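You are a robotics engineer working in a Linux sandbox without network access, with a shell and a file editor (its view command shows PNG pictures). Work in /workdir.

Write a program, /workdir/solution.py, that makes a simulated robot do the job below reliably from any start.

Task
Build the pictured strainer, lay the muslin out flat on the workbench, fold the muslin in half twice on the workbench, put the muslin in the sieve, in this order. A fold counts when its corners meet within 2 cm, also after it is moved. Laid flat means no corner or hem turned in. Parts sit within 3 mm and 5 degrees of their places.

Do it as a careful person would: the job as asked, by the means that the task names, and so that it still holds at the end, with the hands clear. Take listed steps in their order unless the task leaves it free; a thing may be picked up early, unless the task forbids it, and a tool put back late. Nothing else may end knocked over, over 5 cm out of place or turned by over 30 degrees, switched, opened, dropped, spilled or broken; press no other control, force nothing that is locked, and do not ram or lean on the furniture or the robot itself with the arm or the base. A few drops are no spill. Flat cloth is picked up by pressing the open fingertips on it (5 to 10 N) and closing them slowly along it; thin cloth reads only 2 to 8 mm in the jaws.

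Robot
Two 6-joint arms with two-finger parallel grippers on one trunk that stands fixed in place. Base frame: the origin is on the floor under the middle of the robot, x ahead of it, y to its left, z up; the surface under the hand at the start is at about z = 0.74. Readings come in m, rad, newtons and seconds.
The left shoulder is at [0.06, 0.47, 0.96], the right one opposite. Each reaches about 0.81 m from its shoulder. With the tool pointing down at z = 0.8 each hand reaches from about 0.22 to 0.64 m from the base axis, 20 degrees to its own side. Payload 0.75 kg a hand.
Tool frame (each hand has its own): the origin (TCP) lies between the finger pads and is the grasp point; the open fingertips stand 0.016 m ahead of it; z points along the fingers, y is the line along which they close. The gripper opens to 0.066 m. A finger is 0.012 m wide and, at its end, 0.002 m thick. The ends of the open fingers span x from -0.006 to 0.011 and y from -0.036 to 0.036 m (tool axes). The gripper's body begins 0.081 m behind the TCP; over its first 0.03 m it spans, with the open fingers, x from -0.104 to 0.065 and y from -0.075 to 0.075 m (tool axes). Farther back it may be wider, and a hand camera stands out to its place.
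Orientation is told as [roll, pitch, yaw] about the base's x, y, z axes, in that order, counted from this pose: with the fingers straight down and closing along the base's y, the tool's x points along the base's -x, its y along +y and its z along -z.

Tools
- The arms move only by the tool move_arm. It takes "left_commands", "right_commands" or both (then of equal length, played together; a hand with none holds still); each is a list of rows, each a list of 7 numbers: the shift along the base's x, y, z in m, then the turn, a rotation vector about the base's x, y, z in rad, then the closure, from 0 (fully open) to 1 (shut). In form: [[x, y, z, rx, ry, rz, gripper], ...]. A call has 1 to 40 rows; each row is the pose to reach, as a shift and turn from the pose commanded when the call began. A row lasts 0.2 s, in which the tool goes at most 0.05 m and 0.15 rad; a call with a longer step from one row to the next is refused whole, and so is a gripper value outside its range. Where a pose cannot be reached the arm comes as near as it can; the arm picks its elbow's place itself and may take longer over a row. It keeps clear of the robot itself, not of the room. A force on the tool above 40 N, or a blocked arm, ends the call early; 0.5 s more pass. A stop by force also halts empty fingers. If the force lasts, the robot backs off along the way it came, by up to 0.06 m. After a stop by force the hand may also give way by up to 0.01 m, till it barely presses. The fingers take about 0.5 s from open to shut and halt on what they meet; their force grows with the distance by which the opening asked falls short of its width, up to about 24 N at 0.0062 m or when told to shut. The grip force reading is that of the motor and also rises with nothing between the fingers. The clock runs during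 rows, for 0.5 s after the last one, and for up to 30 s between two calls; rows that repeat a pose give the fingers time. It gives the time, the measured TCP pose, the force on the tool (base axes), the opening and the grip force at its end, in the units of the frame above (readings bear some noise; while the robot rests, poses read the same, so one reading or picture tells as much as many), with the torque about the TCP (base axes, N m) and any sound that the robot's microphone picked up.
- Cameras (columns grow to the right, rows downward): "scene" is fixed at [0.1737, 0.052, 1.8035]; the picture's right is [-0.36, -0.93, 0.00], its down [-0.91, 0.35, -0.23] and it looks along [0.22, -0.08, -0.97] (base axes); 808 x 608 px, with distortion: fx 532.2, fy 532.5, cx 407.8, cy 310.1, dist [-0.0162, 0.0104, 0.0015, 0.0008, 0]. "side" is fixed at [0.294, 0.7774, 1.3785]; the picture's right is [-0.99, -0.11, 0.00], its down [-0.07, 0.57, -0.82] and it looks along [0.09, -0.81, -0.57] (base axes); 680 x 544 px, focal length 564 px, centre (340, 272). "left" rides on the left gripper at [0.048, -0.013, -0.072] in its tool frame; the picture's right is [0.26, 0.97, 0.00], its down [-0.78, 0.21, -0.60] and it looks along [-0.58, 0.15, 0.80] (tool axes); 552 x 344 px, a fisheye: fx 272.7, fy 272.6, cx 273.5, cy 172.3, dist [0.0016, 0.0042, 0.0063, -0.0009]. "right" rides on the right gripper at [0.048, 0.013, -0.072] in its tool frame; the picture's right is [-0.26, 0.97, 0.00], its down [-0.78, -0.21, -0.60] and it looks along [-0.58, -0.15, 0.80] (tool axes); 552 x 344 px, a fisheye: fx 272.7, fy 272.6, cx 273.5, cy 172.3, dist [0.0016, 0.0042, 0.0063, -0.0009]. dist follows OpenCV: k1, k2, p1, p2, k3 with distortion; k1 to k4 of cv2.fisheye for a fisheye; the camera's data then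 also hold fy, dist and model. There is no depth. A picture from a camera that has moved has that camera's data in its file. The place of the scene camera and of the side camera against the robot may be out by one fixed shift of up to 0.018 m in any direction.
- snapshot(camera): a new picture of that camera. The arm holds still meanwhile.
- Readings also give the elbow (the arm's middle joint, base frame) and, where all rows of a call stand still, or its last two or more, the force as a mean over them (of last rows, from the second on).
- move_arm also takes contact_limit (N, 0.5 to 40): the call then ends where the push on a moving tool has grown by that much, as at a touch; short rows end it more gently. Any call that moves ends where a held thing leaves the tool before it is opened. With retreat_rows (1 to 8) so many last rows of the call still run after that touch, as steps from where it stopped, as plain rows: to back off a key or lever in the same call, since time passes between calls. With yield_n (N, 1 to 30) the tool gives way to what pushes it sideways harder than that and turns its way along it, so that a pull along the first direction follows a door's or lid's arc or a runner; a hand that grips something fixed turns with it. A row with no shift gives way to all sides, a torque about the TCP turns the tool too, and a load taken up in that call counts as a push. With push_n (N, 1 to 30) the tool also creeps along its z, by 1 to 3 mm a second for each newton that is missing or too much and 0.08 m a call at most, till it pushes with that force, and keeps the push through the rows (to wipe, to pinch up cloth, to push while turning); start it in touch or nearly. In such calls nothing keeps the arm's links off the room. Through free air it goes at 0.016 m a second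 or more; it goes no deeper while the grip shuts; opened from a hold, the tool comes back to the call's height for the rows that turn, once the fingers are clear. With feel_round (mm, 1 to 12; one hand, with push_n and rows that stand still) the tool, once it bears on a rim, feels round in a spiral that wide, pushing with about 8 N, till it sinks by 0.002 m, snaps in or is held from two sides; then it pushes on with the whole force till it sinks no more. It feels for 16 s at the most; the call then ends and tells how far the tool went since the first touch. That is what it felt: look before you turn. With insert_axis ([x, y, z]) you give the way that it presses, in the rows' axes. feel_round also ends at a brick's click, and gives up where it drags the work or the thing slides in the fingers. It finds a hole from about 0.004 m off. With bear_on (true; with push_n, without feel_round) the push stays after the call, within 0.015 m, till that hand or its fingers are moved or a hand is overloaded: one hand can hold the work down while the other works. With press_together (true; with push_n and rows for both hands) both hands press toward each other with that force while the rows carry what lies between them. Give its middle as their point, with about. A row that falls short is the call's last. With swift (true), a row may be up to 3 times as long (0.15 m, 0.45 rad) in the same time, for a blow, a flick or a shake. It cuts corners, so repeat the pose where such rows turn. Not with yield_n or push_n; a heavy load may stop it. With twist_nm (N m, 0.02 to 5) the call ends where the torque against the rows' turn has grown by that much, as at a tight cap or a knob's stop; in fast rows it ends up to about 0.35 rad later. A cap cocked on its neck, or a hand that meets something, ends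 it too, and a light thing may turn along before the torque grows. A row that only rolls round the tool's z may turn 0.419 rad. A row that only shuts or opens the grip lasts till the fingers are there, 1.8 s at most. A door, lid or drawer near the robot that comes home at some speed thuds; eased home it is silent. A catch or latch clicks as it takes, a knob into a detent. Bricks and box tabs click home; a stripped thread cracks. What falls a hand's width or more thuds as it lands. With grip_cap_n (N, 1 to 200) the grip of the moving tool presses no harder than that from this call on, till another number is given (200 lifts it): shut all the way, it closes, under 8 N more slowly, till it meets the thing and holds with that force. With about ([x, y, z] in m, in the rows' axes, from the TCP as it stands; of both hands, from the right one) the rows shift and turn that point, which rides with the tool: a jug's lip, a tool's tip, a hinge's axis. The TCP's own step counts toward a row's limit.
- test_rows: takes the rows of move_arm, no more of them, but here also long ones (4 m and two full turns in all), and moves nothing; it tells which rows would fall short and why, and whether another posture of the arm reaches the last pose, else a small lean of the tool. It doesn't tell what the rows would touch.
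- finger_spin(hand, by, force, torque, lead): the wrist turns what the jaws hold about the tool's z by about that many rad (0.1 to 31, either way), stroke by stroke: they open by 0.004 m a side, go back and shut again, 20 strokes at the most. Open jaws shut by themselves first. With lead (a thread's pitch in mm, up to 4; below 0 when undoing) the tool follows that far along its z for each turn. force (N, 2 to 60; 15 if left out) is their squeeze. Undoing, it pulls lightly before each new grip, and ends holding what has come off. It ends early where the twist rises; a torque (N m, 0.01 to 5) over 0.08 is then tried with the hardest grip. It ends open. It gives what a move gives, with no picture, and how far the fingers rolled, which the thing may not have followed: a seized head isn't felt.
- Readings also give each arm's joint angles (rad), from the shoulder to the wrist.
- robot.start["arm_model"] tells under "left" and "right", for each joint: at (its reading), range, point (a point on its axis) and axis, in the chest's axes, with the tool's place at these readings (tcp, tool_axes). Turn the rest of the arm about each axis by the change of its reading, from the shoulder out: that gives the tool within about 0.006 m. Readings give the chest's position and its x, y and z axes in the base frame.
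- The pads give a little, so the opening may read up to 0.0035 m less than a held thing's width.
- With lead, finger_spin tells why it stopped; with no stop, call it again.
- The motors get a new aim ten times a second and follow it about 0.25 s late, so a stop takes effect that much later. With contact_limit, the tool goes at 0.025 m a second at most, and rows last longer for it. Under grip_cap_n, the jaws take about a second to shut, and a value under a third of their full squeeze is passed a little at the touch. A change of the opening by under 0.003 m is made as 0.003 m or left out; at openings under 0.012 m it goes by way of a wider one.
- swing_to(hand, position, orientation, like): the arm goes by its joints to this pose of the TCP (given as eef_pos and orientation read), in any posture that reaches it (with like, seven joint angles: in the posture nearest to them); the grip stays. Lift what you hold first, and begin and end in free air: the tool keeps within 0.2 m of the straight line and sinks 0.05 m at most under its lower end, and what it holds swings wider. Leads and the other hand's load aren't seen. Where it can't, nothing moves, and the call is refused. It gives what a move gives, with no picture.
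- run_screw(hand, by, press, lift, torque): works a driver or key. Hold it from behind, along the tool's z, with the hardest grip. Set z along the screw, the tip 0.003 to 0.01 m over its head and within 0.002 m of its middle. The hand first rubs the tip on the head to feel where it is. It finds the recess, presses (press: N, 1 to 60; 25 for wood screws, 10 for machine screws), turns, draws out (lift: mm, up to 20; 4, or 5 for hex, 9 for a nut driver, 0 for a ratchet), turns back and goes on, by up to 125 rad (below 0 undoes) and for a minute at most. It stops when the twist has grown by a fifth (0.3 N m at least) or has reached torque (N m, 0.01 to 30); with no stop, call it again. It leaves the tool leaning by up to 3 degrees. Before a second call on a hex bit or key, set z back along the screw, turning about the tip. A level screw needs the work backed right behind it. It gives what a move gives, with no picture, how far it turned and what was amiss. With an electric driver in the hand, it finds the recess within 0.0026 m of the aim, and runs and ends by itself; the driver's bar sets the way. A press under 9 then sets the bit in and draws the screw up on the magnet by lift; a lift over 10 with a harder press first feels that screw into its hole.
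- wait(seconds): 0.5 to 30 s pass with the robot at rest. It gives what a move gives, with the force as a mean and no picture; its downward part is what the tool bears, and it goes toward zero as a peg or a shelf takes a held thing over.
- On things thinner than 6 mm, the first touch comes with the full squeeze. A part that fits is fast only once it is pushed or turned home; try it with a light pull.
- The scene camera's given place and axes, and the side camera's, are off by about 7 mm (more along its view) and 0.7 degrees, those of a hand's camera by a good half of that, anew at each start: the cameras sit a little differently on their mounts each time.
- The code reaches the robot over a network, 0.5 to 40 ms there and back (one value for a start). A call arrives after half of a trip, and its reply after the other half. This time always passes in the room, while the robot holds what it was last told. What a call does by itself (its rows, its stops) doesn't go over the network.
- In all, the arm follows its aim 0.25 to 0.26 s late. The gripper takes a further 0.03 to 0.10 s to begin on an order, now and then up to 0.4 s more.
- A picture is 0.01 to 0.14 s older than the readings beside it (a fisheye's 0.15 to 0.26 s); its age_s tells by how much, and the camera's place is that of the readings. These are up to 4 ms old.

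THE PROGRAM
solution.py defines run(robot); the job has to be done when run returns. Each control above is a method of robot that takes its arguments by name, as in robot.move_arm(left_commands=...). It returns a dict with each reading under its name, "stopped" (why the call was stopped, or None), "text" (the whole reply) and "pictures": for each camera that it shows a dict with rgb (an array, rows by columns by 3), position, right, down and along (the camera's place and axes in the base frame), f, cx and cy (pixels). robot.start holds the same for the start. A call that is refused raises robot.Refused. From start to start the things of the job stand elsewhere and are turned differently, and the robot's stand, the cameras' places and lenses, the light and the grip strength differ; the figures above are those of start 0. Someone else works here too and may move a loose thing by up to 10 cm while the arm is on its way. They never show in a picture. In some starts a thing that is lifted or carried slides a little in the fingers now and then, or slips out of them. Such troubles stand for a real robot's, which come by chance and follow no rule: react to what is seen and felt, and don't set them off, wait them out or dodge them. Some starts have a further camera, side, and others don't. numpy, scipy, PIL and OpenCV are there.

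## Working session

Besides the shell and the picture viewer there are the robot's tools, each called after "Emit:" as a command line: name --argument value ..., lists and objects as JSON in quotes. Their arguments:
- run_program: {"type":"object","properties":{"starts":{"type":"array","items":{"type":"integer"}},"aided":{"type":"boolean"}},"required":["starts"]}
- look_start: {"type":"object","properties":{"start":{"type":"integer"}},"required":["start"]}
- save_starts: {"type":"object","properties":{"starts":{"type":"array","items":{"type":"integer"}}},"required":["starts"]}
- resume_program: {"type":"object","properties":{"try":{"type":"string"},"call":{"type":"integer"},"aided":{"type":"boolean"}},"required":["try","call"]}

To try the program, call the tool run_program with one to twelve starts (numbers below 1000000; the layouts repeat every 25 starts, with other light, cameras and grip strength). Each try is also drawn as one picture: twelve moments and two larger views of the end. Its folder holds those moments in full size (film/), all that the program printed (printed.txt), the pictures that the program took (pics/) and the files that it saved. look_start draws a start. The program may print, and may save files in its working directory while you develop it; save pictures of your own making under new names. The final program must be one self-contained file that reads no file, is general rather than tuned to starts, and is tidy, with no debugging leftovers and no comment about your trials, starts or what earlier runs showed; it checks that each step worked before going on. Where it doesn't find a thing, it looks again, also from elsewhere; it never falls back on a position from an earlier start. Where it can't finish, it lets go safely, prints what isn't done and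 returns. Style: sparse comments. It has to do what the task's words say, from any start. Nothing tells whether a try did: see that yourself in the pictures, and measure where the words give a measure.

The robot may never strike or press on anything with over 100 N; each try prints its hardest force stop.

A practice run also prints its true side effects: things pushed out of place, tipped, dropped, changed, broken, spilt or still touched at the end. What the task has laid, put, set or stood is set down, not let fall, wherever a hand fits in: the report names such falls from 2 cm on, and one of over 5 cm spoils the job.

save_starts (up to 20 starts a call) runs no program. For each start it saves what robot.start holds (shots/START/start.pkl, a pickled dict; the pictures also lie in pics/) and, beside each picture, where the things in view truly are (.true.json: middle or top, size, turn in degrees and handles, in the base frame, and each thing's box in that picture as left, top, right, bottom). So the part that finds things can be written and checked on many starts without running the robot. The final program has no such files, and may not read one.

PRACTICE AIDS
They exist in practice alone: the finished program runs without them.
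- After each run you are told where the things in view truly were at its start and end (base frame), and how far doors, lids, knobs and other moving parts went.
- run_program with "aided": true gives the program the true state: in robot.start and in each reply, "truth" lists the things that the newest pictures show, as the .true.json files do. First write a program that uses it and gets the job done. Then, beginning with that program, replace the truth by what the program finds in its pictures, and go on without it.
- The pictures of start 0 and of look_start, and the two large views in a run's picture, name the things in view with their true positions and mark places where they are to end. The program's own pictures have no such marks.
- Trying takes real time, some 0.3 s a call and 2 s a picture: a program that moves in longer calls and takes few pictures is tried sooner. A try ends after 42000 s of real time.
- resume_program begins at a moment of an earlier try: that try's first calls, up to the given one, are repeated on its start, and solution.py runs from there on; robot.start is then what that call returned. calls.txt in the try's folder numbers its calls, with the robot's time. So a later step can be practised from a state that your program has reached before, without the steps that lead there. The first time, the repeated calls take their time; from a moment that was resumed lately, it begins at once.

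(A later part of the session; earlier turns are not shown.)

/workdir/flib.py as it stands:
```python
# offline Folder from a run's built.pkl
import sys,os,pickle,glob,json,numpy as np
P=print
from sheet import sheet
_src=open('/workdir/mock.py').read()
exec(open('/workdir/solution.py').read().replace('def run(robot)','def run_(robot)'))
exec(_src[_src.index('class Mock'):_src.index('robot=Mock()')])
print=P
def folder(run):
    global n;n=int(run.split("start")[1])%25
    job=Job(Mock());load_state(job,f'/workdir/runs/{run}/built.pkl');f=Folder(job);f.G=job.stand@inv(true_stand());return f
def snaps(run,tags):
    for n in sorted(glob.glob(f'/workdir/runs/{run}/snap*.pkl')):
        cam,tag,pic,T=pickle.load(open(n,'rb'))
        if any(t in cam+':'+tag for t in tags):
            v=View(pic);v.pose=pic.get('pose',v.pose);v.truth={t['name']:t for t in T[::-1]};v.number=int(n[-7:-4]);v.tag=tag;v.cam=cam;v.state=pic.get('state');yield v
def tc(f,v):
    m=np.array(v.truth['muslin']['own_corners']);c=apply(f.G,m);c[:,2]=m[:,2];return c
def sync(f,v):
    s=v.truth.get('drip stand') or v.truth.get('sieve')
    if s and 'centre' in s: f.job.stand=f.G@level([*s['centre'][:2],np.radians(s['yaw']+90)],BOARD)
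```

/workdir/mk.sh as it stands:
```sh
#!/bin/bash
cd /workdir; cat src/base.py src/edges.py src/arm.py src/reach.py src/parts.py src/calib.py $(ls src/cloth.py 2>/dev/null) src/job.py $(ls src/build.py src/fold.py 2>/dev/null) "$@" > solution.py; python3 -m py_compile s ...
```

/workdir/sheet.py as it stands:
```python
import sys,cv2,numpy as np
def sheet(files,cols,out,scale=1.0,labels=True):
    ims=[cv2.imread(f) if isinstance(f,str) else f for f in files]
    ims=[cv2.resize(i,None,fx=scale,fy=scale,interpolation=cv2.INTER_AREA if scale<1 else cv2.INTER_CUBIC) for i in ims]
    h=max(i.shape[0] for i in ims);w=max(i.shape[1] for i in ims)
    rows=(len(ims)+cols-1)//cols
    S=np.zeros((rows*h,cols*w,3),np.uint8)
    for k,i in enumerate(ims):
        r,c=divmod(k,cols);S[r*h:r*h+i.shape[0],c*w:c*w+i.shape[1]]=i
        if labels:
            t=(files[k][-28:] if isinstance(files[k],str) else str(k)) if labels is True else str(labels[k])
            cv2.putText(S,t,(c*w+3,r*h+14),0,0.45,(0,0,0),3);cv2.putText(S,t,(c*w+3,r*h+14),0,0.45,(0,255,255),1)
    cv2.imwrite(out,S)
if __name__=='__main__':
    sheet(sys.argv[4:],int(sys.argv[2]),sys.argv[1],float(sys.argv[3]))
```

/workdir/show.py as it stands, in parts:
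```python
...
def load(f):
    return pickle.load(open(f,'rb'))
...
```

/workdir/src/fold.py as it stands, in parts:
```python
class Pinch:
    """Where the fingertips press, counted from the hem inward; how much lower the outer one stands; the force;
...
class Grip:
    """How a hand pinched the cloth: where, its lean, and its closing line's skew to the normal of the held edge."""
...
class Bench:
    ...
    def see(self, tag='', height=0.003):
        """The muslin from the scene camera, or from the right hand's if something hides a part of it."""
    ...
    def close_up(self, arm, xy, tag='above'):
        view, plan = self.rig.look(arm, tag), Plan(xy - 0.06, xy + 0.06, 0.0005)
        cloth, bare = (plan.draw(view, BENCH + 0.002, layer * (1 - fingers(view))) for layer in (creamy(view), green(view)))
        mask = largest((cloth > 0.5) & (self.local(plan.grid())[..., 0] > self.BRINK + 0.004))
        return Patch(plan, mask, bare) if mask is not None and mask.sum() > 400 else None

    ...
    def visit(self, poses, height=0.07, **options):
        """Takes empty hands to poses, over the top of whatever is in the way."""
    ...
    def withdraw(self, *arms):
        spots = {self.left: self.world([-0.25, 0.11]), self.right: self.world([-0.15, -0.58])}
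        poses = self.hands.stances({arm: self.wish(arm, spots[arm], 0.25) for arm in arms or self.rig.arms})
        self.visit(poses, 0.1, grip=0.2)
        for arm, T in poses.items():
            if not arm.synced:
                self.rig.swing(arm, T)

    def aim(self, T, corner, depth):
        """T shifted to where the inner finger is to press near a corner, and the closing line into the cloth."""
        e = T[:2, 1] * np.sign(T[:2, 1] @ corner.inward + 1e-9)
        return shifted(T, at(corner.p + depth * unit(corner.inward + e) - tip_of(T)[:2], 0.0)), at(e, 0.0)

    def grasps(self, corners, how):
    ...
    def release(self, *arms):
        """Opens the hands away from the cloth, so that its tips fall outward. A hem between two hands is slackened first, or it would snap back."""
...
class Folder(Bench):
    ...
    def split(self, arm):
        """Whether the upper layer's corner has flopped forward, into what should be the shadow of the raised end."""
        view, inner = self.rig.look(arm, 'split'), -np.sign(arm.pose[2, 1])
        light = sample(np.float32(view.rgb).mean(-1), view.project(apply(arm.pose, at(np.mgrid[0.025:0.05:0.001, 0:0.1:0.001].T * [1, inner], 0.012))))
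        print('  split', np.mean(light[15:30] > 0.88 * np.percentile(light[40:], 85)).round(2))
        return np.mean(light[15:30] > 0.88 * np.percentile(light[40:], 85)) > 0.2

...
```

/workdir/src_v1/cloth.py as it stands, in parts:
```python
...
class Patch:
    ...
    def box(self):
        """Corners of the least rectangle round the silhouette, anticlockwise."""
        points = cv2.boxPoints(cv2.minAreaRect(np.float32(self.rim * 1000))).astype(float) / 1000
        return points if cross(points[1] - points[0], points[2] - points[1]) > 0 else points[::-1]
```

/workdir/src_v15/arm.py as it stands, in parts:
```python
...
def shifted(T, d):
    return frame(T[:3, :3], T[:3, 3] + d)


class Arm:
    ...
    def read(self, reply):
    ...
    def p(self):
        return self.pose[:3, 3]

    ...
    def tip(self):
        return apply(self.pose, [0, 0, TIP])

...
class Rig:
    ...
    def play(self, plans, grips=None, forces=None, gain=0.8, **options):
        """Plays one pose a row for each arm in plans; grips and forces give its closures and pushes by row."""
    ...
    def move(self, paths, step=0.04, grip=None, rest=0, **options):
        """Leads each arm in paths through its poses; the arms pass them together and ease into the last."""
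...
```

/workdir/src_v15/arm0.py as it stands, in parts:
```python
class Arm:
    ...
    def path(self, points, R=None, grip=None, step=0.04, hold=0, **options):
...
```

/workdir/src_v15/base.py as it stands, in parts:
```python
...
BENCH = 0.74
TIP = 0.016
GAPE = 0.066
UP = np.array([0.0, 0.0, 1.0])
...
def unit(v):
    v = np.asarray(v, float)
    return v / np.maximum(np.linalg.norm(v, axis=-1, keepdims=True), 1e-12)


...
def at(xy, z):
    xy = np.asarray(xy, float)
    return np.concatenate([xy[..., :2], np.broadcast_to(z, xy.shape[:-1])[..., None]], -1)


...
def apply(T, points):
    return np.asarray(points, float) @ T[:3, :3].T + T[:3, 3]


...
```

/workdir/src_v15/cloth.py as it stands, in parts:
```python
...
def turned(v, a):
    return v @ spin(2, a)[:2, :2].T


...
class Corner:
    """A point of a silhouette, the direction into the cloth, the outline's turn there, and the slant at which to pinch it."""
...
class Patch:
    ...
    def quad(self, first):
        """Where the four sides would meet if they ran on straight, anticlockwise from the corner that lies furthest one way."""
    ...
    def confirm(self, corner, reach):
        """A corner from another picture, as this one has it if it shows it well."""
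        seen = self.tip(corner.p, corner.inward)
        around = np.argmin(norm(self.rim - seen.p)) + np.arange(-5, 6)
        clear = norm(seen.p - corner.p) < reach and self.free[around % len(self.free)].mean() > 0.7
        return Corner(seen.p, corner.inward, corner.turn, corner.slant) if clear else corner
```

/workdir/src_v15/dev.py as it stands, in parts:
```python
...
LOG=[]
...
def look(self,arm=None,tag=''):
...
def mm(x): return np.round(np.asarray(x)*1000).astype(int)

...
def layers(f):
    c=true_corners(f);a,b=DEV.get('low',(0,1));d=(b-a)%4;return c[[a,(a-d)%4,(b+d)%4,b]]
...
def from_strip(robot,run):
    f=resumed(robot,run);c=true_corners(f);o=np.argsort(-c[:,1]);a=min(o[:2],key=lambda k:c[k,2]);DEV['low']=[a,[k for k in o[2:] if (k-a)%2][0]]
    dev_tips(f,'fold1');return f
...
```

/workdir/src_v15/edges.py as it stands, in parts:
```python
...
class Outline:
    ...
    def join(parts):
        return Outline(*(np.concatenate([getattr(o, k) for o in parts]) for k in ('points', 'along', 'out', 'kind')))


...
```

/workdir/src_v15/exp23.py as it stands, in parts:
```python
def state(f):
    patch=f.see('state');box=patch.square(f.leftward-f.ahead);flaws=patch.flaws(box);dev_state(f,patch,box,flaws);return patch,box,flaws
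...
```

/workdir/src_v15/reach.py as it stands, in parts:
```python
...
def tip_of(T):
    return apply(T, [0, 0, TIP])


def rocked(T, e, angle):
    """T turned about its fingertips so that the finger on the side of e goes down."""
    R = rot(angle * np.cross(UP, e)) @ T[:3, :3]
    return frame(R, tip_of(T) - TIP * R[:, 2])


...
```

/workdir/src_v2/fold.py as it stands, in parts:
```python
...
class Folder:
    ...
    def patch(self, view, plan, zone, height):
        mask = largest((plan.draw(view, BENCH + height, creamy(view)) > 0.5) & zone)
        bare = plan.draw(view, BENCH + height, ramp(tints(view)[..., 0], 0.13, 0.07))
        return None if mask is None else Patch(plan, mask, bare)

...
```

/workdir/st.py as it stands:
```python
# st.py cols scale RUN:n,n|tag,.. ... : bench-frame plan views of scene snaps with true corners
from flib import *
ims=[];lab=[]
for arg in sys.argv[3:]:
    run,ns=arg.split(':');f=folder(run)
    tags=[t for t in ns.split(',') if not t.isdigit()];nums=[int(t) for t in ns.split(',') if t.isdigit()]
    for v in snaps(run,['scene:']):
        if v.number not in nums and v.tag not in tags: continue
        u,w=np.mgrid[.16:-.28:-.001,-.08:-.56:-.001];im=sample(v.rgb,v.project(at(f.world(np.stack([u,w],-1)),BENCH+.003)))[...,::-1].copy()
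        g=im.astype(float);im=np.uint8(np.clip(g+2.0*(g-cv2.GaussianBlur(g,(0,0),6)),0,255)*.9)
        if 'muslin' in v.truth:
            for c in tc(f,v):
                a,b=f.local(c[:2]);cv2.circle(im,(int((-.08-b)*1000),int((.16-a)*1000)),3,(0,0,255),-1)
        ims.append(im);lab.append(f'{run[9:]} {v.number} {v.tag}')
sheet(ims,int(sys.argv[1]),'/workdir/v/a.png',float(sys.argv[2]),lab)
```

View /workdir/v/a.png

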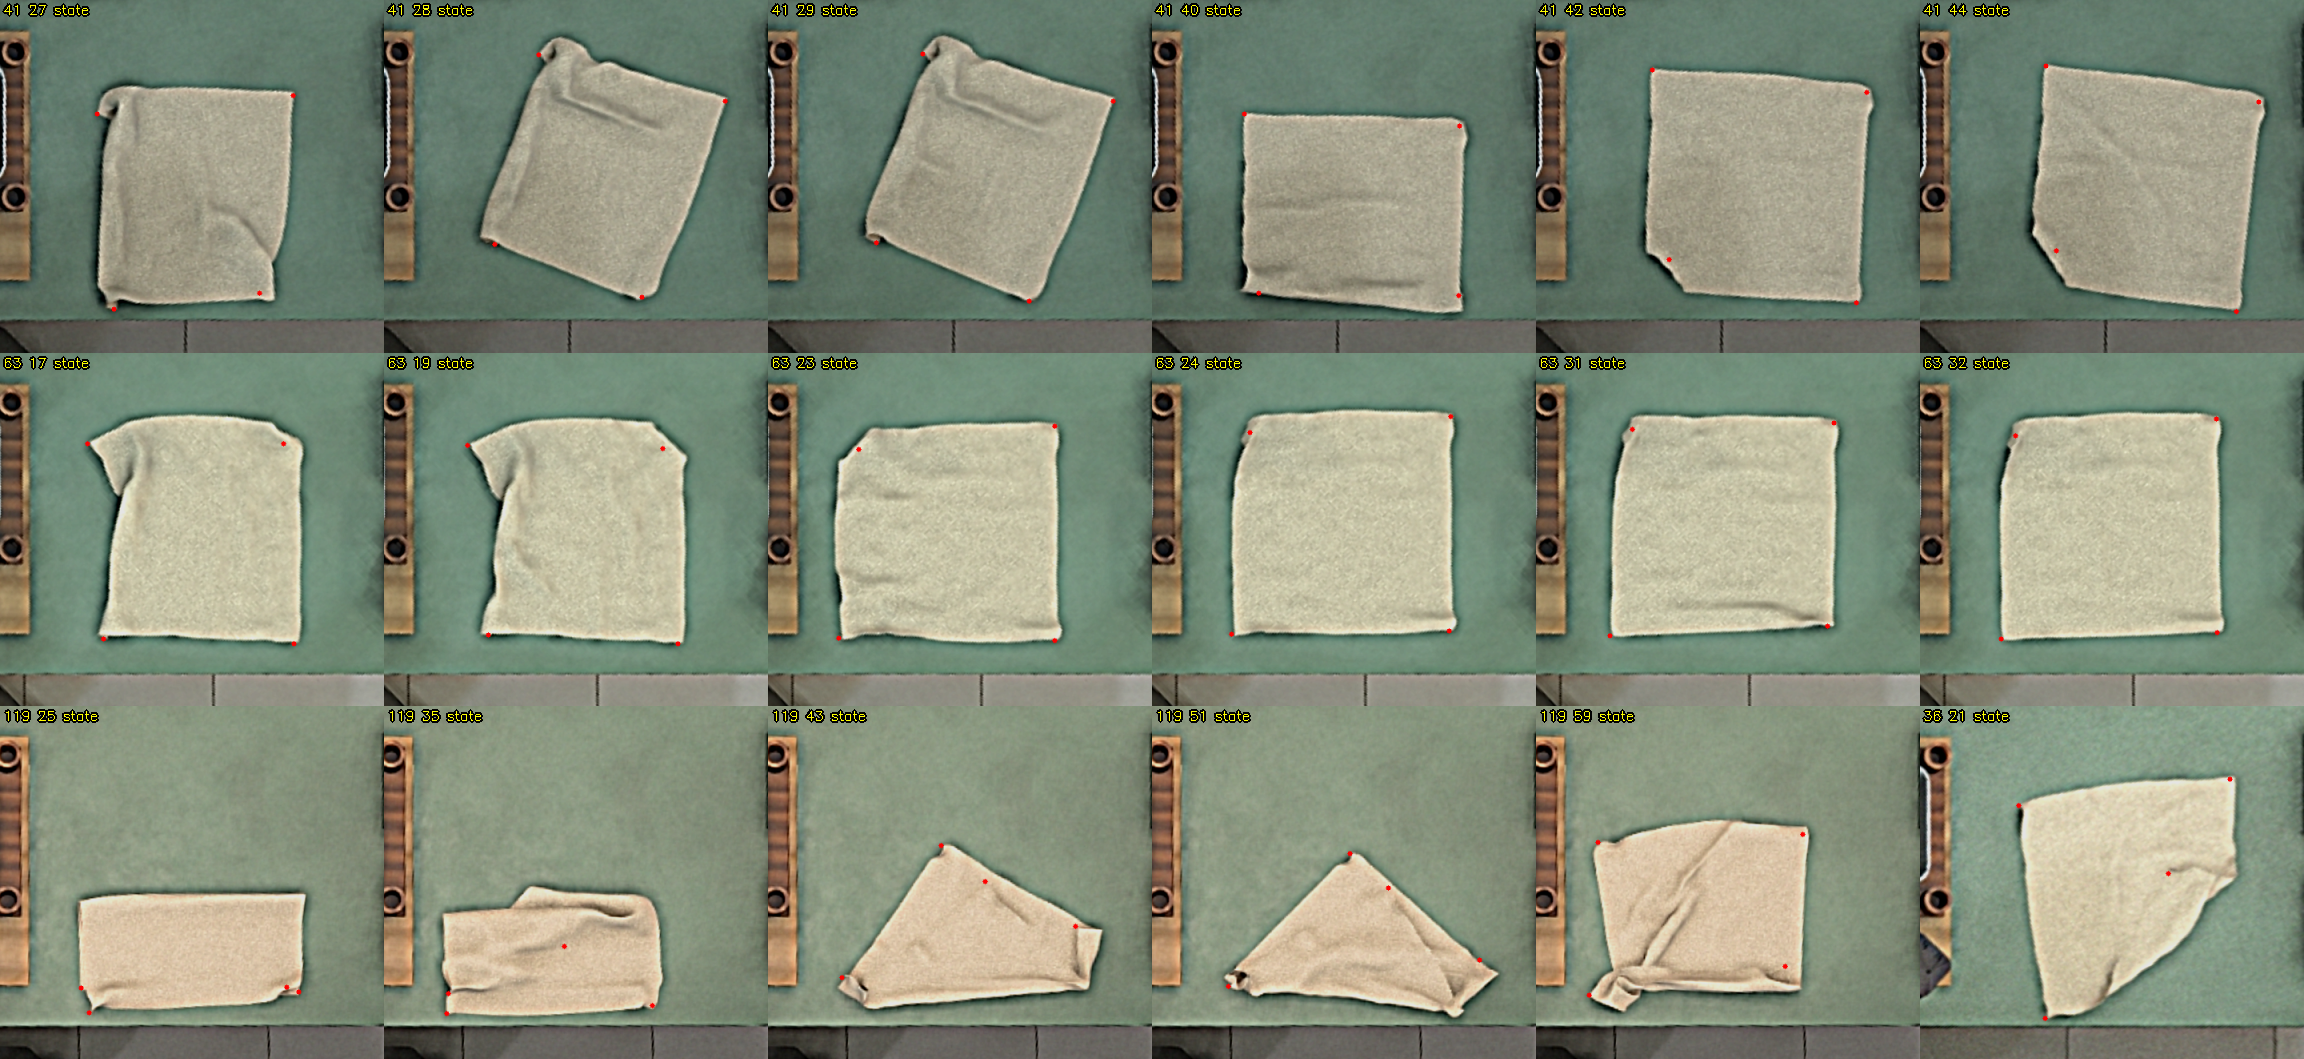

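```bash
cd /workdir && cat > t94.py <<'E'
from flib import *
for r in sorted(glob.glob('/workdir/runs/'+sys.argv[1]+'_*')):
    run=os.path.basename(r);f=folder(run);vs=list(snaps(run,['land','t:held','raw1','half']));vs=[v for v in vs if v.tag!='held2']
    for i,v in enumerate(vs):
        if v.tag!='raw1': continue
        seq=vs[i-7:i+1];c0=tc(f,seq[0]);low=np.argsort(c0[:,2])[:2];low=low[np.argsort(-c0[low,1])];out=[]
        B=f.bench[:2,:2]
        for k,arm in enumerate(f.rig.arms):
            hand=lambda v:tip_of(v.state[arm.name]['pose'])[:2]
            l1,l2,held=seq[1+k],seq[3+k],seq[5+k];t=lambda v:tc(f,v)[low[k],:2]
            top=[j for j in range(4) if j not in low and (j-low[k])%2][0]
            f.rig.look=lambda *a:l2
            inward=unit(f.ahead-arm.side*f.leftward);near=f.close_up(arm,t(l2)+.02*inward);c=Corner(t(l2),inward);s=near.confirm(c,.02) if near else c
            out.append(f"{arm.name[0]} mv{mm((t(l2)-t(seq[0]))@B)}{mm((t(held)-t(l2))@B)} see{mm((s.p-t(l2))@B) if s is not c else '-'} h{mm((hand(l2)-t(l2))@B)}{mm((hand(held)-t(held))@B)} top{mm((tc(f,held)[top,:2]-hand(held))@B)}{mm((tc(f,v)[top,:2]-hand(held))@B)}")
        print(run[9:],' | '.join(out))
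E
python3 t94.py '07[89]' | tr -s ' ' | sed 's/\[ /[/g'
```

```text
100 l mv[-13 2][-16 -1] see[0 0] h[39 -6][35 -3] top[-1 4][-11 2] | r mv[5 2][4 2] see[-1 1] h[18 15][8 13] top[4 -11][-6 -2]
101 l mv[0 1][-2 0] see[-3 1] h[21 -15][15 -17] top[-11 25][-24 23] | r mv[0 0][0 0] see[-4 -1] h[19 16][11 15] top[3 -5][-21 1]
103 l mv[0 0][3 -1] see[-5 6] h[19 -8][9 -10] top[5 7][-11 7] | r mv[-4 -1][-7 0] see[-2 0] h[22 18][20 16] top[5 -16][-15 -16]
104 l mv[0 0][-8 0] see[-5 2] h[27 -10][19 -8] top[4 3][-18 5] | r mv[0 0][0 0] see[-5 0] h[16 13][10 14] top[1 -6][-13 -8]
104 l mv[1 -1][2 0] see[-3 2] h[23 -11][12 -11] top[4 12][-20 8] | r mv[-5 -1][-9 1] see[-4 0] h[22 13][21 12] top[6 -5][-8 -4]
106 l mv[0 0][-4 -2] see[1 -2] h[31 -13][22 -10] top[-1 10][-14 7] | r mv[0 0][0 0] see[1 0] h[22 9][14 10] top[1 -11][-20 -7]
109 l mv[-1 1][-3 3] see- h[29 -16][21 -19] top[0 -10][-12 2] | r mv[1 0][-5 0] see[-4 -3] h[20 9][18 9] top[-7 -3][-14 -11]
113 l mv[3 -1][0 0] see[-2 -3] h[28 -18][16 -20] top[-1 22][-20 12] | r mv[-13 -4][-9 1] see[-4 0] h[36 21][31 20] top[-2 -8][-8 -6]
115 l mv[0 0][0 1] see[-1 3] h[30 -9][18 -9] top[-4 12][-5 9] | r mv[0 0][-4 -1] see[-4 0] h[20 10][14 11] top[4 -9][-7 -8]
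116 l mv[-3 0][-6 0] see- h[32 -9][29 -11] top[3 16][-14 16] | r mv[-1 0][1 -1] see[0 0] h[21 13][14 13] top[2 -16][-12 -10]
119 l mv[7 -5][5 -2] see[-4 4] h[23 -7][8 -8] top[4 7][-20 11] | r mv[-17 -7][-11 -1] see[-3 -2] h[28 16][23 14] top[5 -3][-16 -6]
119 l mv[0 0][0 0] see[-3 5] h[28 -6][15 -5] top[3 14][-18 9] | r mv[-1 -1][-1 0] see[-2 -1] h[21 13][13 14] top[5 6][-21 2]
120 l mv[-1 0][-6 -8] see- h[27 -7][21 0] top[-1 17][-32 5] | r mv[-5 -1][-3 -1] see[2 0] h[26 16][21 16] top[-1 -7][-18 -6]
120 l mv[2 0][0 0] see- h[29 -6][18 -6] top[-1 13][-18 14] | r mv[-3 -2][-5 -1] see[1 0] h[25 15][21 13] top[-2 8][-17 -1]
122 l mv[0 0][0 0] see- h[30 -9][15 -7] top[4 12][-22 5] | r mv[-4 -1][-6 1] see[-9 4] h[18 15][12 14] top[11 -12][-4 -10]
104 l mv[1 0][1 0] see[-2 1] h[27 -19][13 -20] top[5 10][-6 17] | r mv[-2 0][-9 -2] see[0 -1] h[25 21][25 20] top[1 -6][-28 -15]
104 l mv[1 -1][1 0] see[-1 0] h[26 -17][11 -16] top[1 6][-12 7] | r mv[-5 -1][-7 1] see[1 0] h[26 11][25 9] top[-9 1][-20 1]
113 l mv[0 -1][-11 0] see[-4 0] h[27 -15][22 -13] top[2 -7][-18 -1] | r mv[0 1][0 -1] see[-1 0] h[18 11][10 12] top[5 -5][-13 -4]
116 l mv[-1 0][-1 0] see- h[25 -11][19 -14] top[3 15][-13 15] | r mv[-1 0][0 -1] see[0 -1] h[21 15][15 15] top[0 -4][-13 -2]
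119 l mv[0 0][2 0] see[-4 4] h[26 -9][12 -8] top[1 8][-43 -2] | r mv[-2 -1][-4 -1] see[-1 -1] h[22 12][18 11] top[3 -2][-12 3]
27 l mv[1 0][-4 1] see[1 -1] h[27 -13][19 -13] top[-1 0][-24 2] | r mv[-1 -1][0 2] see[0 4] h[21 10][14 8] top[0 -8][-13 -6]
30 l mv[0 0][0 -1] see[-1 0] h[26 -16][14 -15] top[1 5][-22 9] | r mv[0 0][-1 0] see[-1 -1] h[22 9][15 9] top[1 -6][-14 -7]
36 l mv[3 -1][7 -1] see[1 -2] h[20 -21][5 -23] top[1 26][-26 19] | r mv[-14 1][-15 0] see[-3 -2] h[33 10][30 8] top[-1 -4][-8 -1]
39 l mv[0 0][0 0] see[-3 3] h[23 -15][11 -12] top[6 9][-22 11] | r mv[-2 -1][-2 0] see[-3 1] h[19 15][13 15] top[7 -9][-3 -10]
52 l mv[-8 2][-6 2] see[2 -2] h[37 -15][28 -16] top[-2 5][-19 6] | r mv[3 0][1 -2] see- h[18 9][10 11] top[-2 -3][-16 -2]
54 l mv[0 -1][1 0] see[0 -1] h[26 -18][13 -19] top[1 4][-26 8] | r mv[-3 -1][-2 -1] see[3 0] h[27 16][22 16] top[-3 -2][-11 -8]
54 l mv[1 1][0 0] see[0 0] h[30 -13][17 -15] top[1 10][-7 8] | r mv[0 0][-3 0] see[1 0] h[26 12][23 13] top[-3 -2][-16 -1]
```

```bash
cd /workdir && grep -E "^RAW1|^RAW2|^COMB|^WIPED|^FOLD2|stub|held2" runs/079_start{27,30,36,39,52,54,113}/log.txt | tr -s ' ' | sed -E 's/\[ /[/g; s/runs.079_start//; s/.log.txt:/ /; s/ # .*//; s/(RAW2|COMB|WIPED|FOLD2) [0-9]+ \[[^]]*\]/\1/; s/ gap.*//'; python3 st.py 7 0.75 $(for s in 27 30 36 39 52 54 113; do echo 079_start$s:$(grep -m1 ^RAW1 runs/079_start$s/log.txt | sed 's/.*# //' | awk '{print $1+1}'); done; for t in RAW2 FOLD2; do for s in 27 30 36 39 52 54 113; do echo 079_start$s:$(grep -m1 ^$t runs/079_start$s/log.txt | sed 's/.*# //' | awk -v t=$t '{print $1+(t=="RAW2")}'); done; done)
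```

```text
27 RAW1 155 L [0 -12] R [3 4] z [1 9 17 8]
27  stub [2 -2]
27  held2 2.3 tilt -0.01 [-61 -19 34] [-53 -23 29]
27 RAW2 [-3 -11] [3 -5] [5 -21] z [1 8 8 10]
27 COMB [2 -5] [6 0] [18 -16] z [1 6 6 13]
27 WIPED [2 -6] [6 -1] [14 -17] z [1 5 5 12]
27 FOLD2 [2 -2] [6 2] [16 -16] z [1 6 6 13]
30 RAW1 107 L [-7 -6] R [1 2] z [1 4 6 1]
30  stub [-1 -7]
30  held2 2.2 tilt 0.0 [-55 -15 38] [-51 -22 12]
30 RAW2 [-7 -2] [-6 -60] [-7 -59] z [1 5 12 5]
30 COMB [-3 -5] [45 -52] [37 -50] z [1 6 7 5]
30 WIPED [-4 -4] [-9 1] [-5 -11] z [1 4 6 6]
30 FOLD2 [-1 0] [-5 2] [-2 -10] z [1 4 4 7]
36 RAW1 249 L [-20 -4] R [23 7] z [9 7 2 1]
36  stub [-1 -7]
36  held2 2.3 tilt 0.0 [-39 -14 10] [-50 -25 4]
36 RAW2 [-19 -4] [0 -32] [-13 -31] z [7 3 31 34]
36 COMB [-6 -19] [4 -4] [14 -37] z [6 1 21 24]
36 WIPED [-6 -18] [-6 1] [-8 -26] z [4 1 18 19]
36 FOLD2 [-5 -18] [-5 2] [-7 -27] z [4 1 17 19]
39 RAW1 247 L [-10 -3] R [11 5] z [1 7 3 3]
39  stub [-2 -7]
39  held2 2.3 tilt -0.01 [-33 22 36] [-53 -22 29]
39 RAW2 [-11 -1] [8 -14] [-10 -23] z [1 4 3 20]
39 COMB [-5 -5] [12 -9] [10 -25] z [1 5 3 23]
39 WIPED [-4 -5] [17 -6] [3 -22] z [1 4 3 10]
39 FOLD2 [-2 -3] [15 -5] [5 -19] z [1 6 3 14]
52 RAW1 164 L [10 -8] R [-7 7] z [1 2 24 18]
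52  stub [-1 -10]
52  held2 3.0 tilt -0.0 [-63 13 45] [-41 -20 42]
52 RAW2 [10 -10] [-7 -9] [12 -15] z [1 1 14 15]
52 COMB [12 1] [1 -10] [13 -10] z [1 1 5 10]
52 WIPED [13 -1] [-2 -11] [8 -12] z [1 1 3 7]
52 FOLD2 [15 2] [-1 -9] [10 -11] z [1 1 3 6]
54 RAW1 99 L [-12 -10] R [10 8] z [2 7 20 2]
54  stub [-2 -6]
54  held2 2.4 tilt 0.0 [-41 4 48] [-57 -14 13]
54 RAW2 [-13 -7] [1 5] [-5 -11] z [2 6 1 26]
54 COMB [-3 -11] [-4 5] [3 -11] z [2 5 1 19]
54 WIPED [-4 -11] [-5 7] [-2 -11] z [2 5 1 13]
54 FOLD2 [-2 -3] [-4 9] [1 -6] z [2 4 1 12]
54 RAW1 311 L [10 -8] R [7 13] z [1 15 6 7]
113 RAW1 185 L [11 -13] R [-4 8] z [3 20 17 4]
113  stub [-2 -6]
113  held2 2.4 tilt 0.0 [-56 -24 10] [-28 -27 15]
113 RAW2 [11 -11] [0 -58] [28 -73] z [4 20 10 4]
113 COMB [9 1] [1 -15] [68 -40] z [3 12 18 4]
113 WIPED [5 0] [-2 -7] [0 -10] z [1 5 8 15]
113 FOLD2 [5 0] [2 -4] [4 -5] z [1 7 10 15]
```

View /workdir/v/a.png

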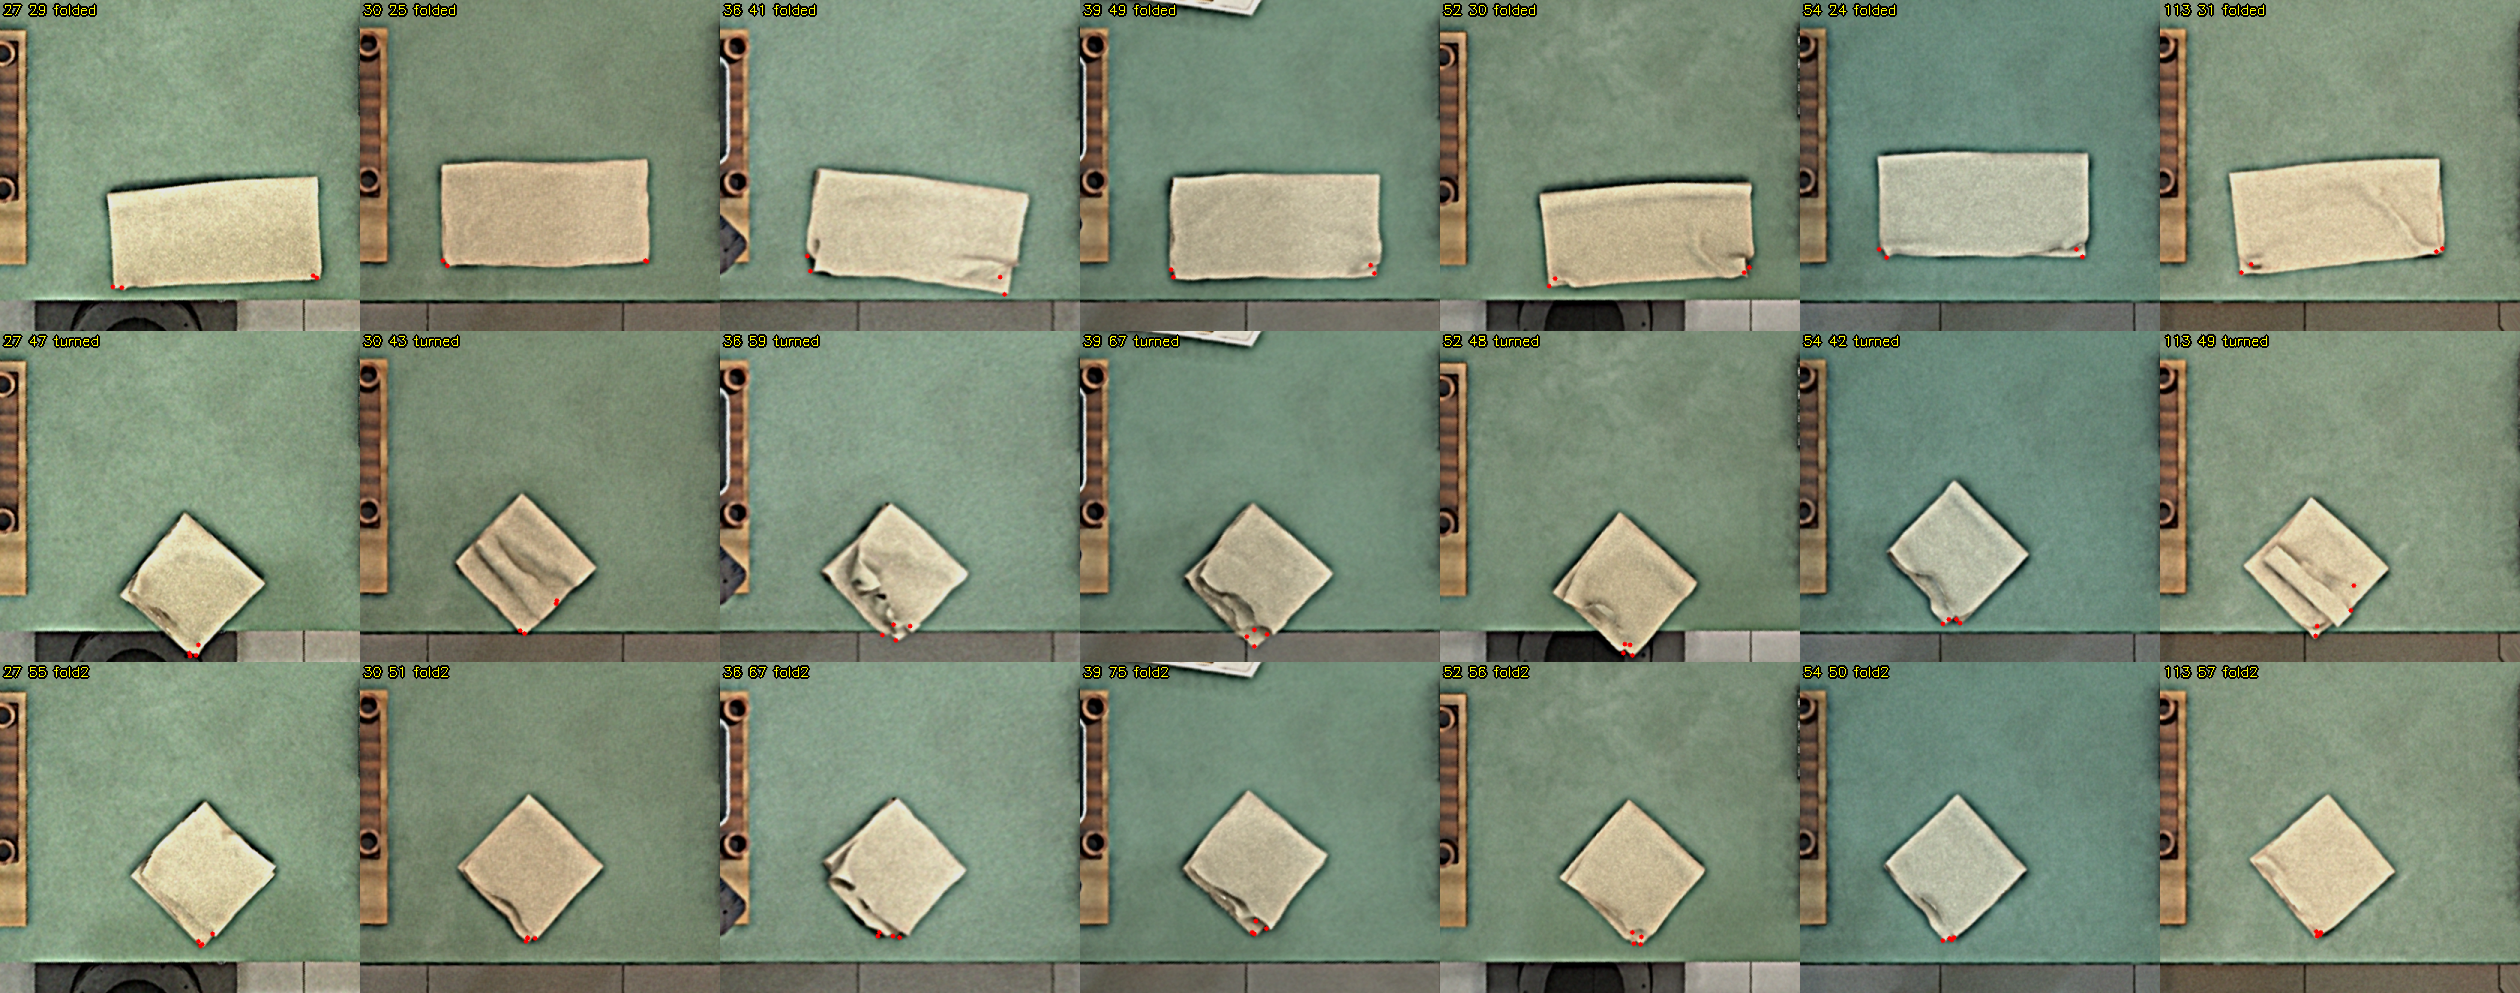

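```bash
cd /workdir && python3 - <<'E'
import pickle,re
for s in (104,):
    L=open(f'runs/079_start{s}/log.txt').read();n=int(re.search(r'RAW1.*# (\d+)',L)[1])
    for k in range(n,n+4):
        cam,tag,pic,T=pickle.load(open(f'runs/079_start{s}/snap{k:03d}.pkl','rb'));print(k,cam,tag,pic['calls'])
E
awk '$0 ~ / (11[5-9]|12[0-9])\.[0-9]/' runs/079_start104/calls.txt | cut -c1-150; for d in runs/07[6-9]_start*; do echo -n "${d##*start}:"; grep -h "pinch" $d/log.txt | grep -oE "[lr]([5-9]|1[0-9])\.[0-9]" | tr '\n' ' '; done; sed -n 1,40p src/arm.py
```

```text
25 scene raw1 0
26 scene folded 0
27 right above 0
28 right pinched 0
67 115.5 s move_arm
68 117.2 s move_arm
69 117.2 s snapshot
70 121.8 s move_arm
71 121.8 s snapshot
72 124.3 s move_arm
73 124.4 s snapshot
74 125.6 s move_arm
75 128.5 s move_arm
76 129.4 s move_arm
77 129.4 s snapshot
27:28:30:33:36:r8.3 39:41:44:50:51:52:54:56:57:59:60:62:63:65:l8.5 66:100:101:r8.6 103:104:r9.7 r9.2 106:109:113:115:r7.0 116:r8.1 119:120:122:104:r8.8 113:116:r10.0 119:27:30:36:39:41:52:l7.8 54:63:

HAND = 0.2
UPPER, FORE, KINK = np.hypot(0.06, 0.3), 0.3, np.arctan2(0.06, 0.3)
LOW = np.array([-2.9, -1.7, 0.45, -2.9, -1.7, -2.9])
HIGH = np.array([2.9, 1.19, 2.95, 2.9, 2.1, 2.9])
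STICTION = np.array([3.0, 18.0, 7.0, 1.0, 4.0, 3.5]) * 1e-3
STIFFNESS = np.array([60.0, 150.0, 330.0, 30.0, 60.0, 30.0])
PAD = np.array([0.0025, 0.0, 0.0])


def spin(axis, a):
    c, s = np.cos(a), np.sin(a)
    return np.array([[c, 0, s], [0, 1, 0], [-s, 0, c]] if axis == 1 else [[c, -s, 0], [s, c, 0], [0, 0, 1]])


def between(A, B, t):
    return frame(rot(t * rotvec(B[:3, :3] @ A[:3, :3].T)) @ A[:3, :3], A[:3, 3] + t * (B[:3, 3] - A[:3, 3]))


def apart(A, B):
    return norm(B[:3, 3] - A[:3, 3]), norm(rotvec(B[:3, :3] @ A[:3, :3].T))


def shifted(T, d):
    return frame(T[:3, :3], T[:3, 3] + d)


class Arm:
    """One arm's kinematics and state. Poses are those of the pads' middle, with the joints' errors taken out."""

    def __init__(self, name, start):
        self.name, self.side = name, 1 if name == 'left' else -1
        self.shoulder = np.array(start['arm_model'][name]['point'][1]) + start['chest position']
        self.errors = np.zeros(6)
        self.read(start)
        self.aim, self.synced = self.told, False
        self.bias, self.stiction, self.drag = np.array([0, 0.005, 0.002, 0, 0.001, 0]), STICTION.copy(), np.zeros(6)
        self.grip = float(np.clip(1 - self.width / GAPE, 0, 1))
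        self.mount = self.nominal = inv(self.pose) @ View(start['pictures'][name]).pose
```

```bash
cd /workdir && cat > src/exp31.py <<'E'


def probe(f,how,left=False):
    arm=f.right;patch=f.see('folded',0.005);box=patch.quad(f.leftward-f.ahead)
    a,b=(0,3) if left else (1,2);normal=turned(unit(box[b]-box[a]),np.pi/2*(-1 if left else 1));corner=patch.tip(box[a]+0.066*unit(box[b]-box[a]),normal)
    T,e=f.grasps({arm:corner},how)[arm]
    f.visit({arm:shifted(T,0.03*UP-0.02*at(T[:2,2],0.0)-0.7*how.inner*e)},grip=0.2)
    near=f.close_up(arm,corner.p+0.02*corner.inward);corner=near.confirm(corner,.012);T,e=f.aim(T,corner,how.inner)
    f.grips[arm]=Grip(arm,T,tip_of(T)[:2],e[:2],normal)
    pose=lambda g:shifted(rocked(T,e,how.rock),(g/2+how.share*(how.gap-g))*(how.rock*UP-e))
    def tell(tag):
        s=np.sign(arm.pose[:3,1]@e);tips=[apply(arm.pose,[0,k*s*arm.width/2,TIP]) for k in (-1,1)];f.rig.look(arm,tag)
        print(tag,round(arm.width*1000,1),'z',*[round((p[2]-BENCH)*1000,1) for p in tips],'d',*[round((p[:2]-corner.p)@normal*1000,1) for p in tips],'#',len(LOG))
    def pressed(gaps,ramp=None):
        gaps=np.array(gaps);f.rig.play({arm:[pose(g) for g in gaps]},{arm:1-gaps/GAPE},{arm:np.array(ramp or [1]*len(gaps))[:,None]*-how.force*UP},dogged=True)
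    f.rig.move({arm:[shifted(pose(how.gap),z*UP) for z in (.02,.005)]},.02,grip=1-how.gap/GAPE);tell('over')
    pressed([how.gap]*3,[0,.5,1]);tell('pressed')
    pressed([*np.linspace(how.gap,0,STEPS_)[1:],0,0]);tell('shut')
    if arm.width>.0055:
        pressed([0]*3,[.5,.1,0]);tell('eased')
    if arm.width>.0055:
        pressed([.018]*3,[.5]*3);pressed([0]*4,[.5]*4);tell('again')
    f.rig.move({arm:[shifted(pose(0),.016*UP)]},.014,dogged=True,gain=0);tell('up')
    f.rig.move({arm:[shifted(pose(0),.05*UP+.04*e)]},.014,dogged=True,gain=0);tell('high');f.rig.look(None,'high')
    c=layers(f);print(*[mm([(p-arm.tip)@e,p[2]-BENCH]) for p in (c[1::-1] if left else c[2:])])
    f.rig.move({arm:[shifted(pose(0),.012*UP)]},.014,dogged=True,gain=0);f.release(arm);f.withdraw(arm)
STEPS_=7
def run(robot):
    f=from_strip(robot,'079')
    probe(f,Pinch(-0.004,0.036,0.0003,12.0));probe(f,Pinch(-0.004,0.036,0.0003,12.0),True)
E
./mk.sh src/dev.py src/exp31.py
```

```text
(no output)
```

Emit:
resume_program --try "079_start104" --call 70 --aided true

```text
start 104: the program ran to its end; ended at 164 s after 49 calls; force stops 0; side effects: none; picture: runs/080_start104/film.png
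truly, at the start (base frame, m): bamboo leg middle [0.324, 0.265, 0.81], turned 93.0 degrees; bamboo leg middle [0.327, 0.205, 0.81], turned 93.0 degrees; bamboo leg middle [0.33, 0.145, 0.81], turned 93.0 degrees; bamboo leg middle [0.333, 0.086, 0.81], turned 93.0 degrees; sieve middle [0.48, 0.363, 0.772], turned -87.0 degrees; muslin middle [0.525, -0.177, 0.761], its own corners [[0.617, -0.199, 0.753], [0.577, -0.119, 0.74], [0.462, -0.1, 0.741], [0.528, -0.247, 0.741]], 23% lying open; workbench top [0.613, -0.136, 0.74], turned 93.0 degrees; sieve top [0.48, 0.363, 0.772], turned 93.0 degrees; drip stand middle [0.491, 0.123, 0.771], turned -87.0 degrees; parts board middle [0.451, 0.241, 0.75], turned -87.0 degrees; leaflet middle [0.779, 0.214, 0.873], turned -76.0 degrees
truly, at the end (base frame, m): bamboo leg middle [0.324, 0.265, 0.81], turned 93.0 degrees; bamboo leg middle [0.327, 0.205, 0.81], turned 93.0 degrees; bamboo leg middle [0.33, 0.145, 0.81], turned 93.0 degrees; bamboo leg middle [0.333, 0.086, 0.81], turned 93.0 degrees; sieve middle [0.48, 0.363, 0.772], turned -87.0 degrees; muslin middle [0.381, -0.208, 0.743], its own corners [[0.323, -0.342, 0.741], [0.319, -0.076, 0.743], [0.322, -0.075, 0.744], [0.326, -0.342, 0.743]], 48% lying open; workbench top [0.613, -0.136, 0.74], turned 93.0 degrees; sieve top [0.48, 0.363, 0.772], turned 93.0 degrees; basket middle [0.412, -0.516, 0.765], turned -87.0 degrees; parts board middle [0.451, 0.241, 0.75], turned -87.0 degrees; steel platter middle [0.587, -0.508, 0.752], turned -87.0 degrees; drip stand middle [0.491, 0.123, 0.771], turned -87.0 degrees; small balance middle [0.534, -0.726, 0.772], turned -87.0 degrees; yellow key middle [0.459, -0.779, 0.773], slid to -0.0 (shut 0.0, open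 0.002)
truly, parts that move: yellow key slides from 0 (shut) to 2 (open) mm: -0 at the start, -0 to -0 on the way, -0 at the end
```

```bash
cd /workdir; cat runs/080*/log.txt
```

```text
strainer 0.49 [-22 173] 1
FOLD1 125 L [-6  3] R [ 3 -5] z [2 3 1 5] # 2
over 39.8 z 5.3 5.5 d -4.3 35.5 # 5
pressed 38.9 z 1.7 2.1 d -3.1 35.8 # 6
shut 7.5 z 1.9 1.9 d 27.9 35.4 # 7
eased 7.5 z 2.1 2.1 d 28.4 35.9 # 8
again 7.8 z 2.3 2.3 d 29.1 36.9 # 9
up 1.9 z 16.4 16.4 d 34.3 36.2 # 10
high 1.9 z 50.2 50.2 d 74.7 76.6 # 11
[101   1] [133  63]
over 39.9 z 6.7 6.8 d -5.1 34.8 # 15
pressed 39.8 z 1.7 1.9 d -4.1 35.7 # 16
shut 7.3 z 1.8 1.8 d 27.3 34.6 # 17
eased 7.3 z 2.0 2.0 d 28.1 35.4 # 18
again 6.1 z 1.8 1.8 d 27.8 33.9 # 19
up 3.2 z 12.7 12.7 d 34.0 37.2 # 20
high 3.2 z 49.3 49.3 d 74.3 77.5 # 21
[-202   62] [-198   69]
```

```bash
cd /workdir && cat > zv.py <<'E'
import sys,pickle,cv2,numpy as np
from sheet import sheet
ims=[];lab=[]
for a in sys.argv[3:]:
    run,ns=a.split(':')
    for n in ns.split(','):
        cam,tag,pic,T=pickle.load(open(f'/workdir/runs/{run}/snap{int(n):03d}.pkl','rb'))
        im=pic['rgb'][40:260,170:370,::-1].astype(float);g=cv2.GaussianBlur(im,(0,0),.6);g=255*(g/255)**.7;im=np.uint8(np.clip(g+1.5*(g-cv2.GaussianBlur(g,(0,0),8)),0,255))
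        ims.append(im);lab.append(f'{run[:3]} {n} {tag}')
sheet(ims,int(sys.argv[1]),'/workdir/v/a.png',float(sys.argv[2]),lab)
E
python3 zv.py 5 1.9 080_start104:6,7,9,10,11,16,17,19,20,21
```

```text
(no output)
```

View /workdir/v/a.png

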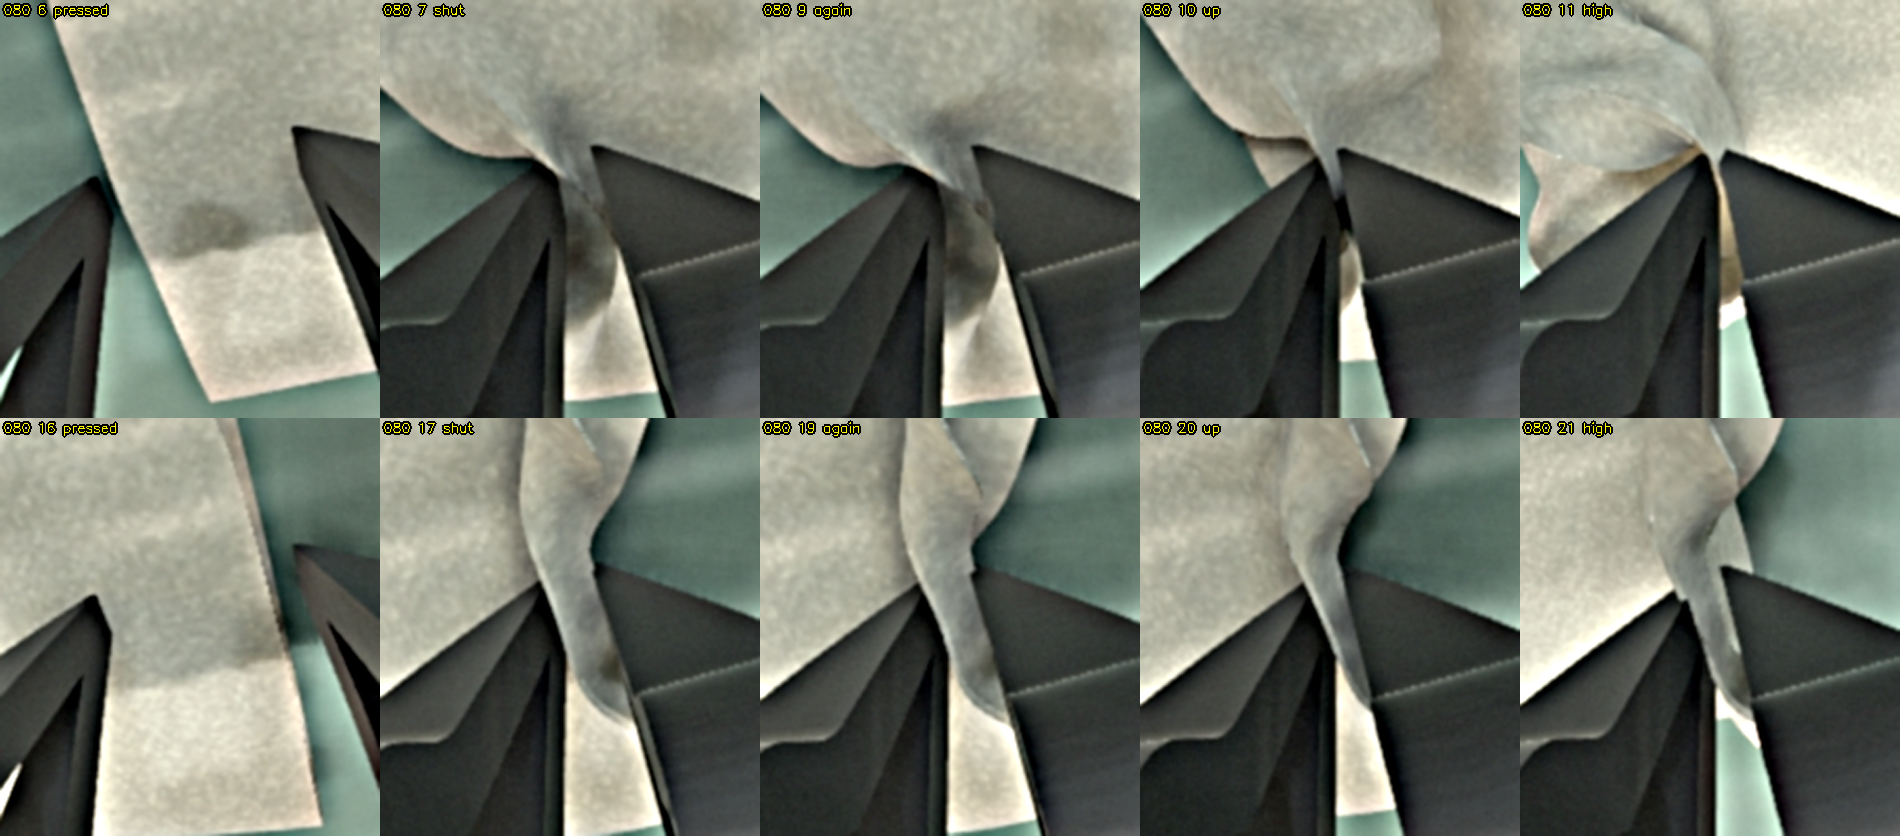

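```bash
cd /workdir && python3 - <<'E'
s=open('src/exp31.py').read()
s=s[:s.index('    if arm.width>.0055:')]+s[s.index("    f.rig.move({arm:[shifted(pose(0),.016*UP)]}"):s.index('def run(robot)')]
s=s.replace(";tell('over')","").replace(";tell('pressed')","")
s+='''def run(robot):
    Folder.follow_strainer=lambda self:None
    name='/workdir/queue.txt';q=open(name).read().split('\\n');open(name,'w').write('\\n'.join(q[1:]));print(q[0])
    f=from_strip(robot,'079');how=eval(q[0])
    probe(f,how);probe(f,how,True)
'''
open('src/exp31.py','w').write(s)
open('queue.txt','w').write('Pinch(-0.004,0.036,0.002,12.0)\nPinch(-0.004,0.036,-0.0012,12.0)\n')
E
./mk.sh src/dev.py src/exp31.py
```

```text
(no output)
```

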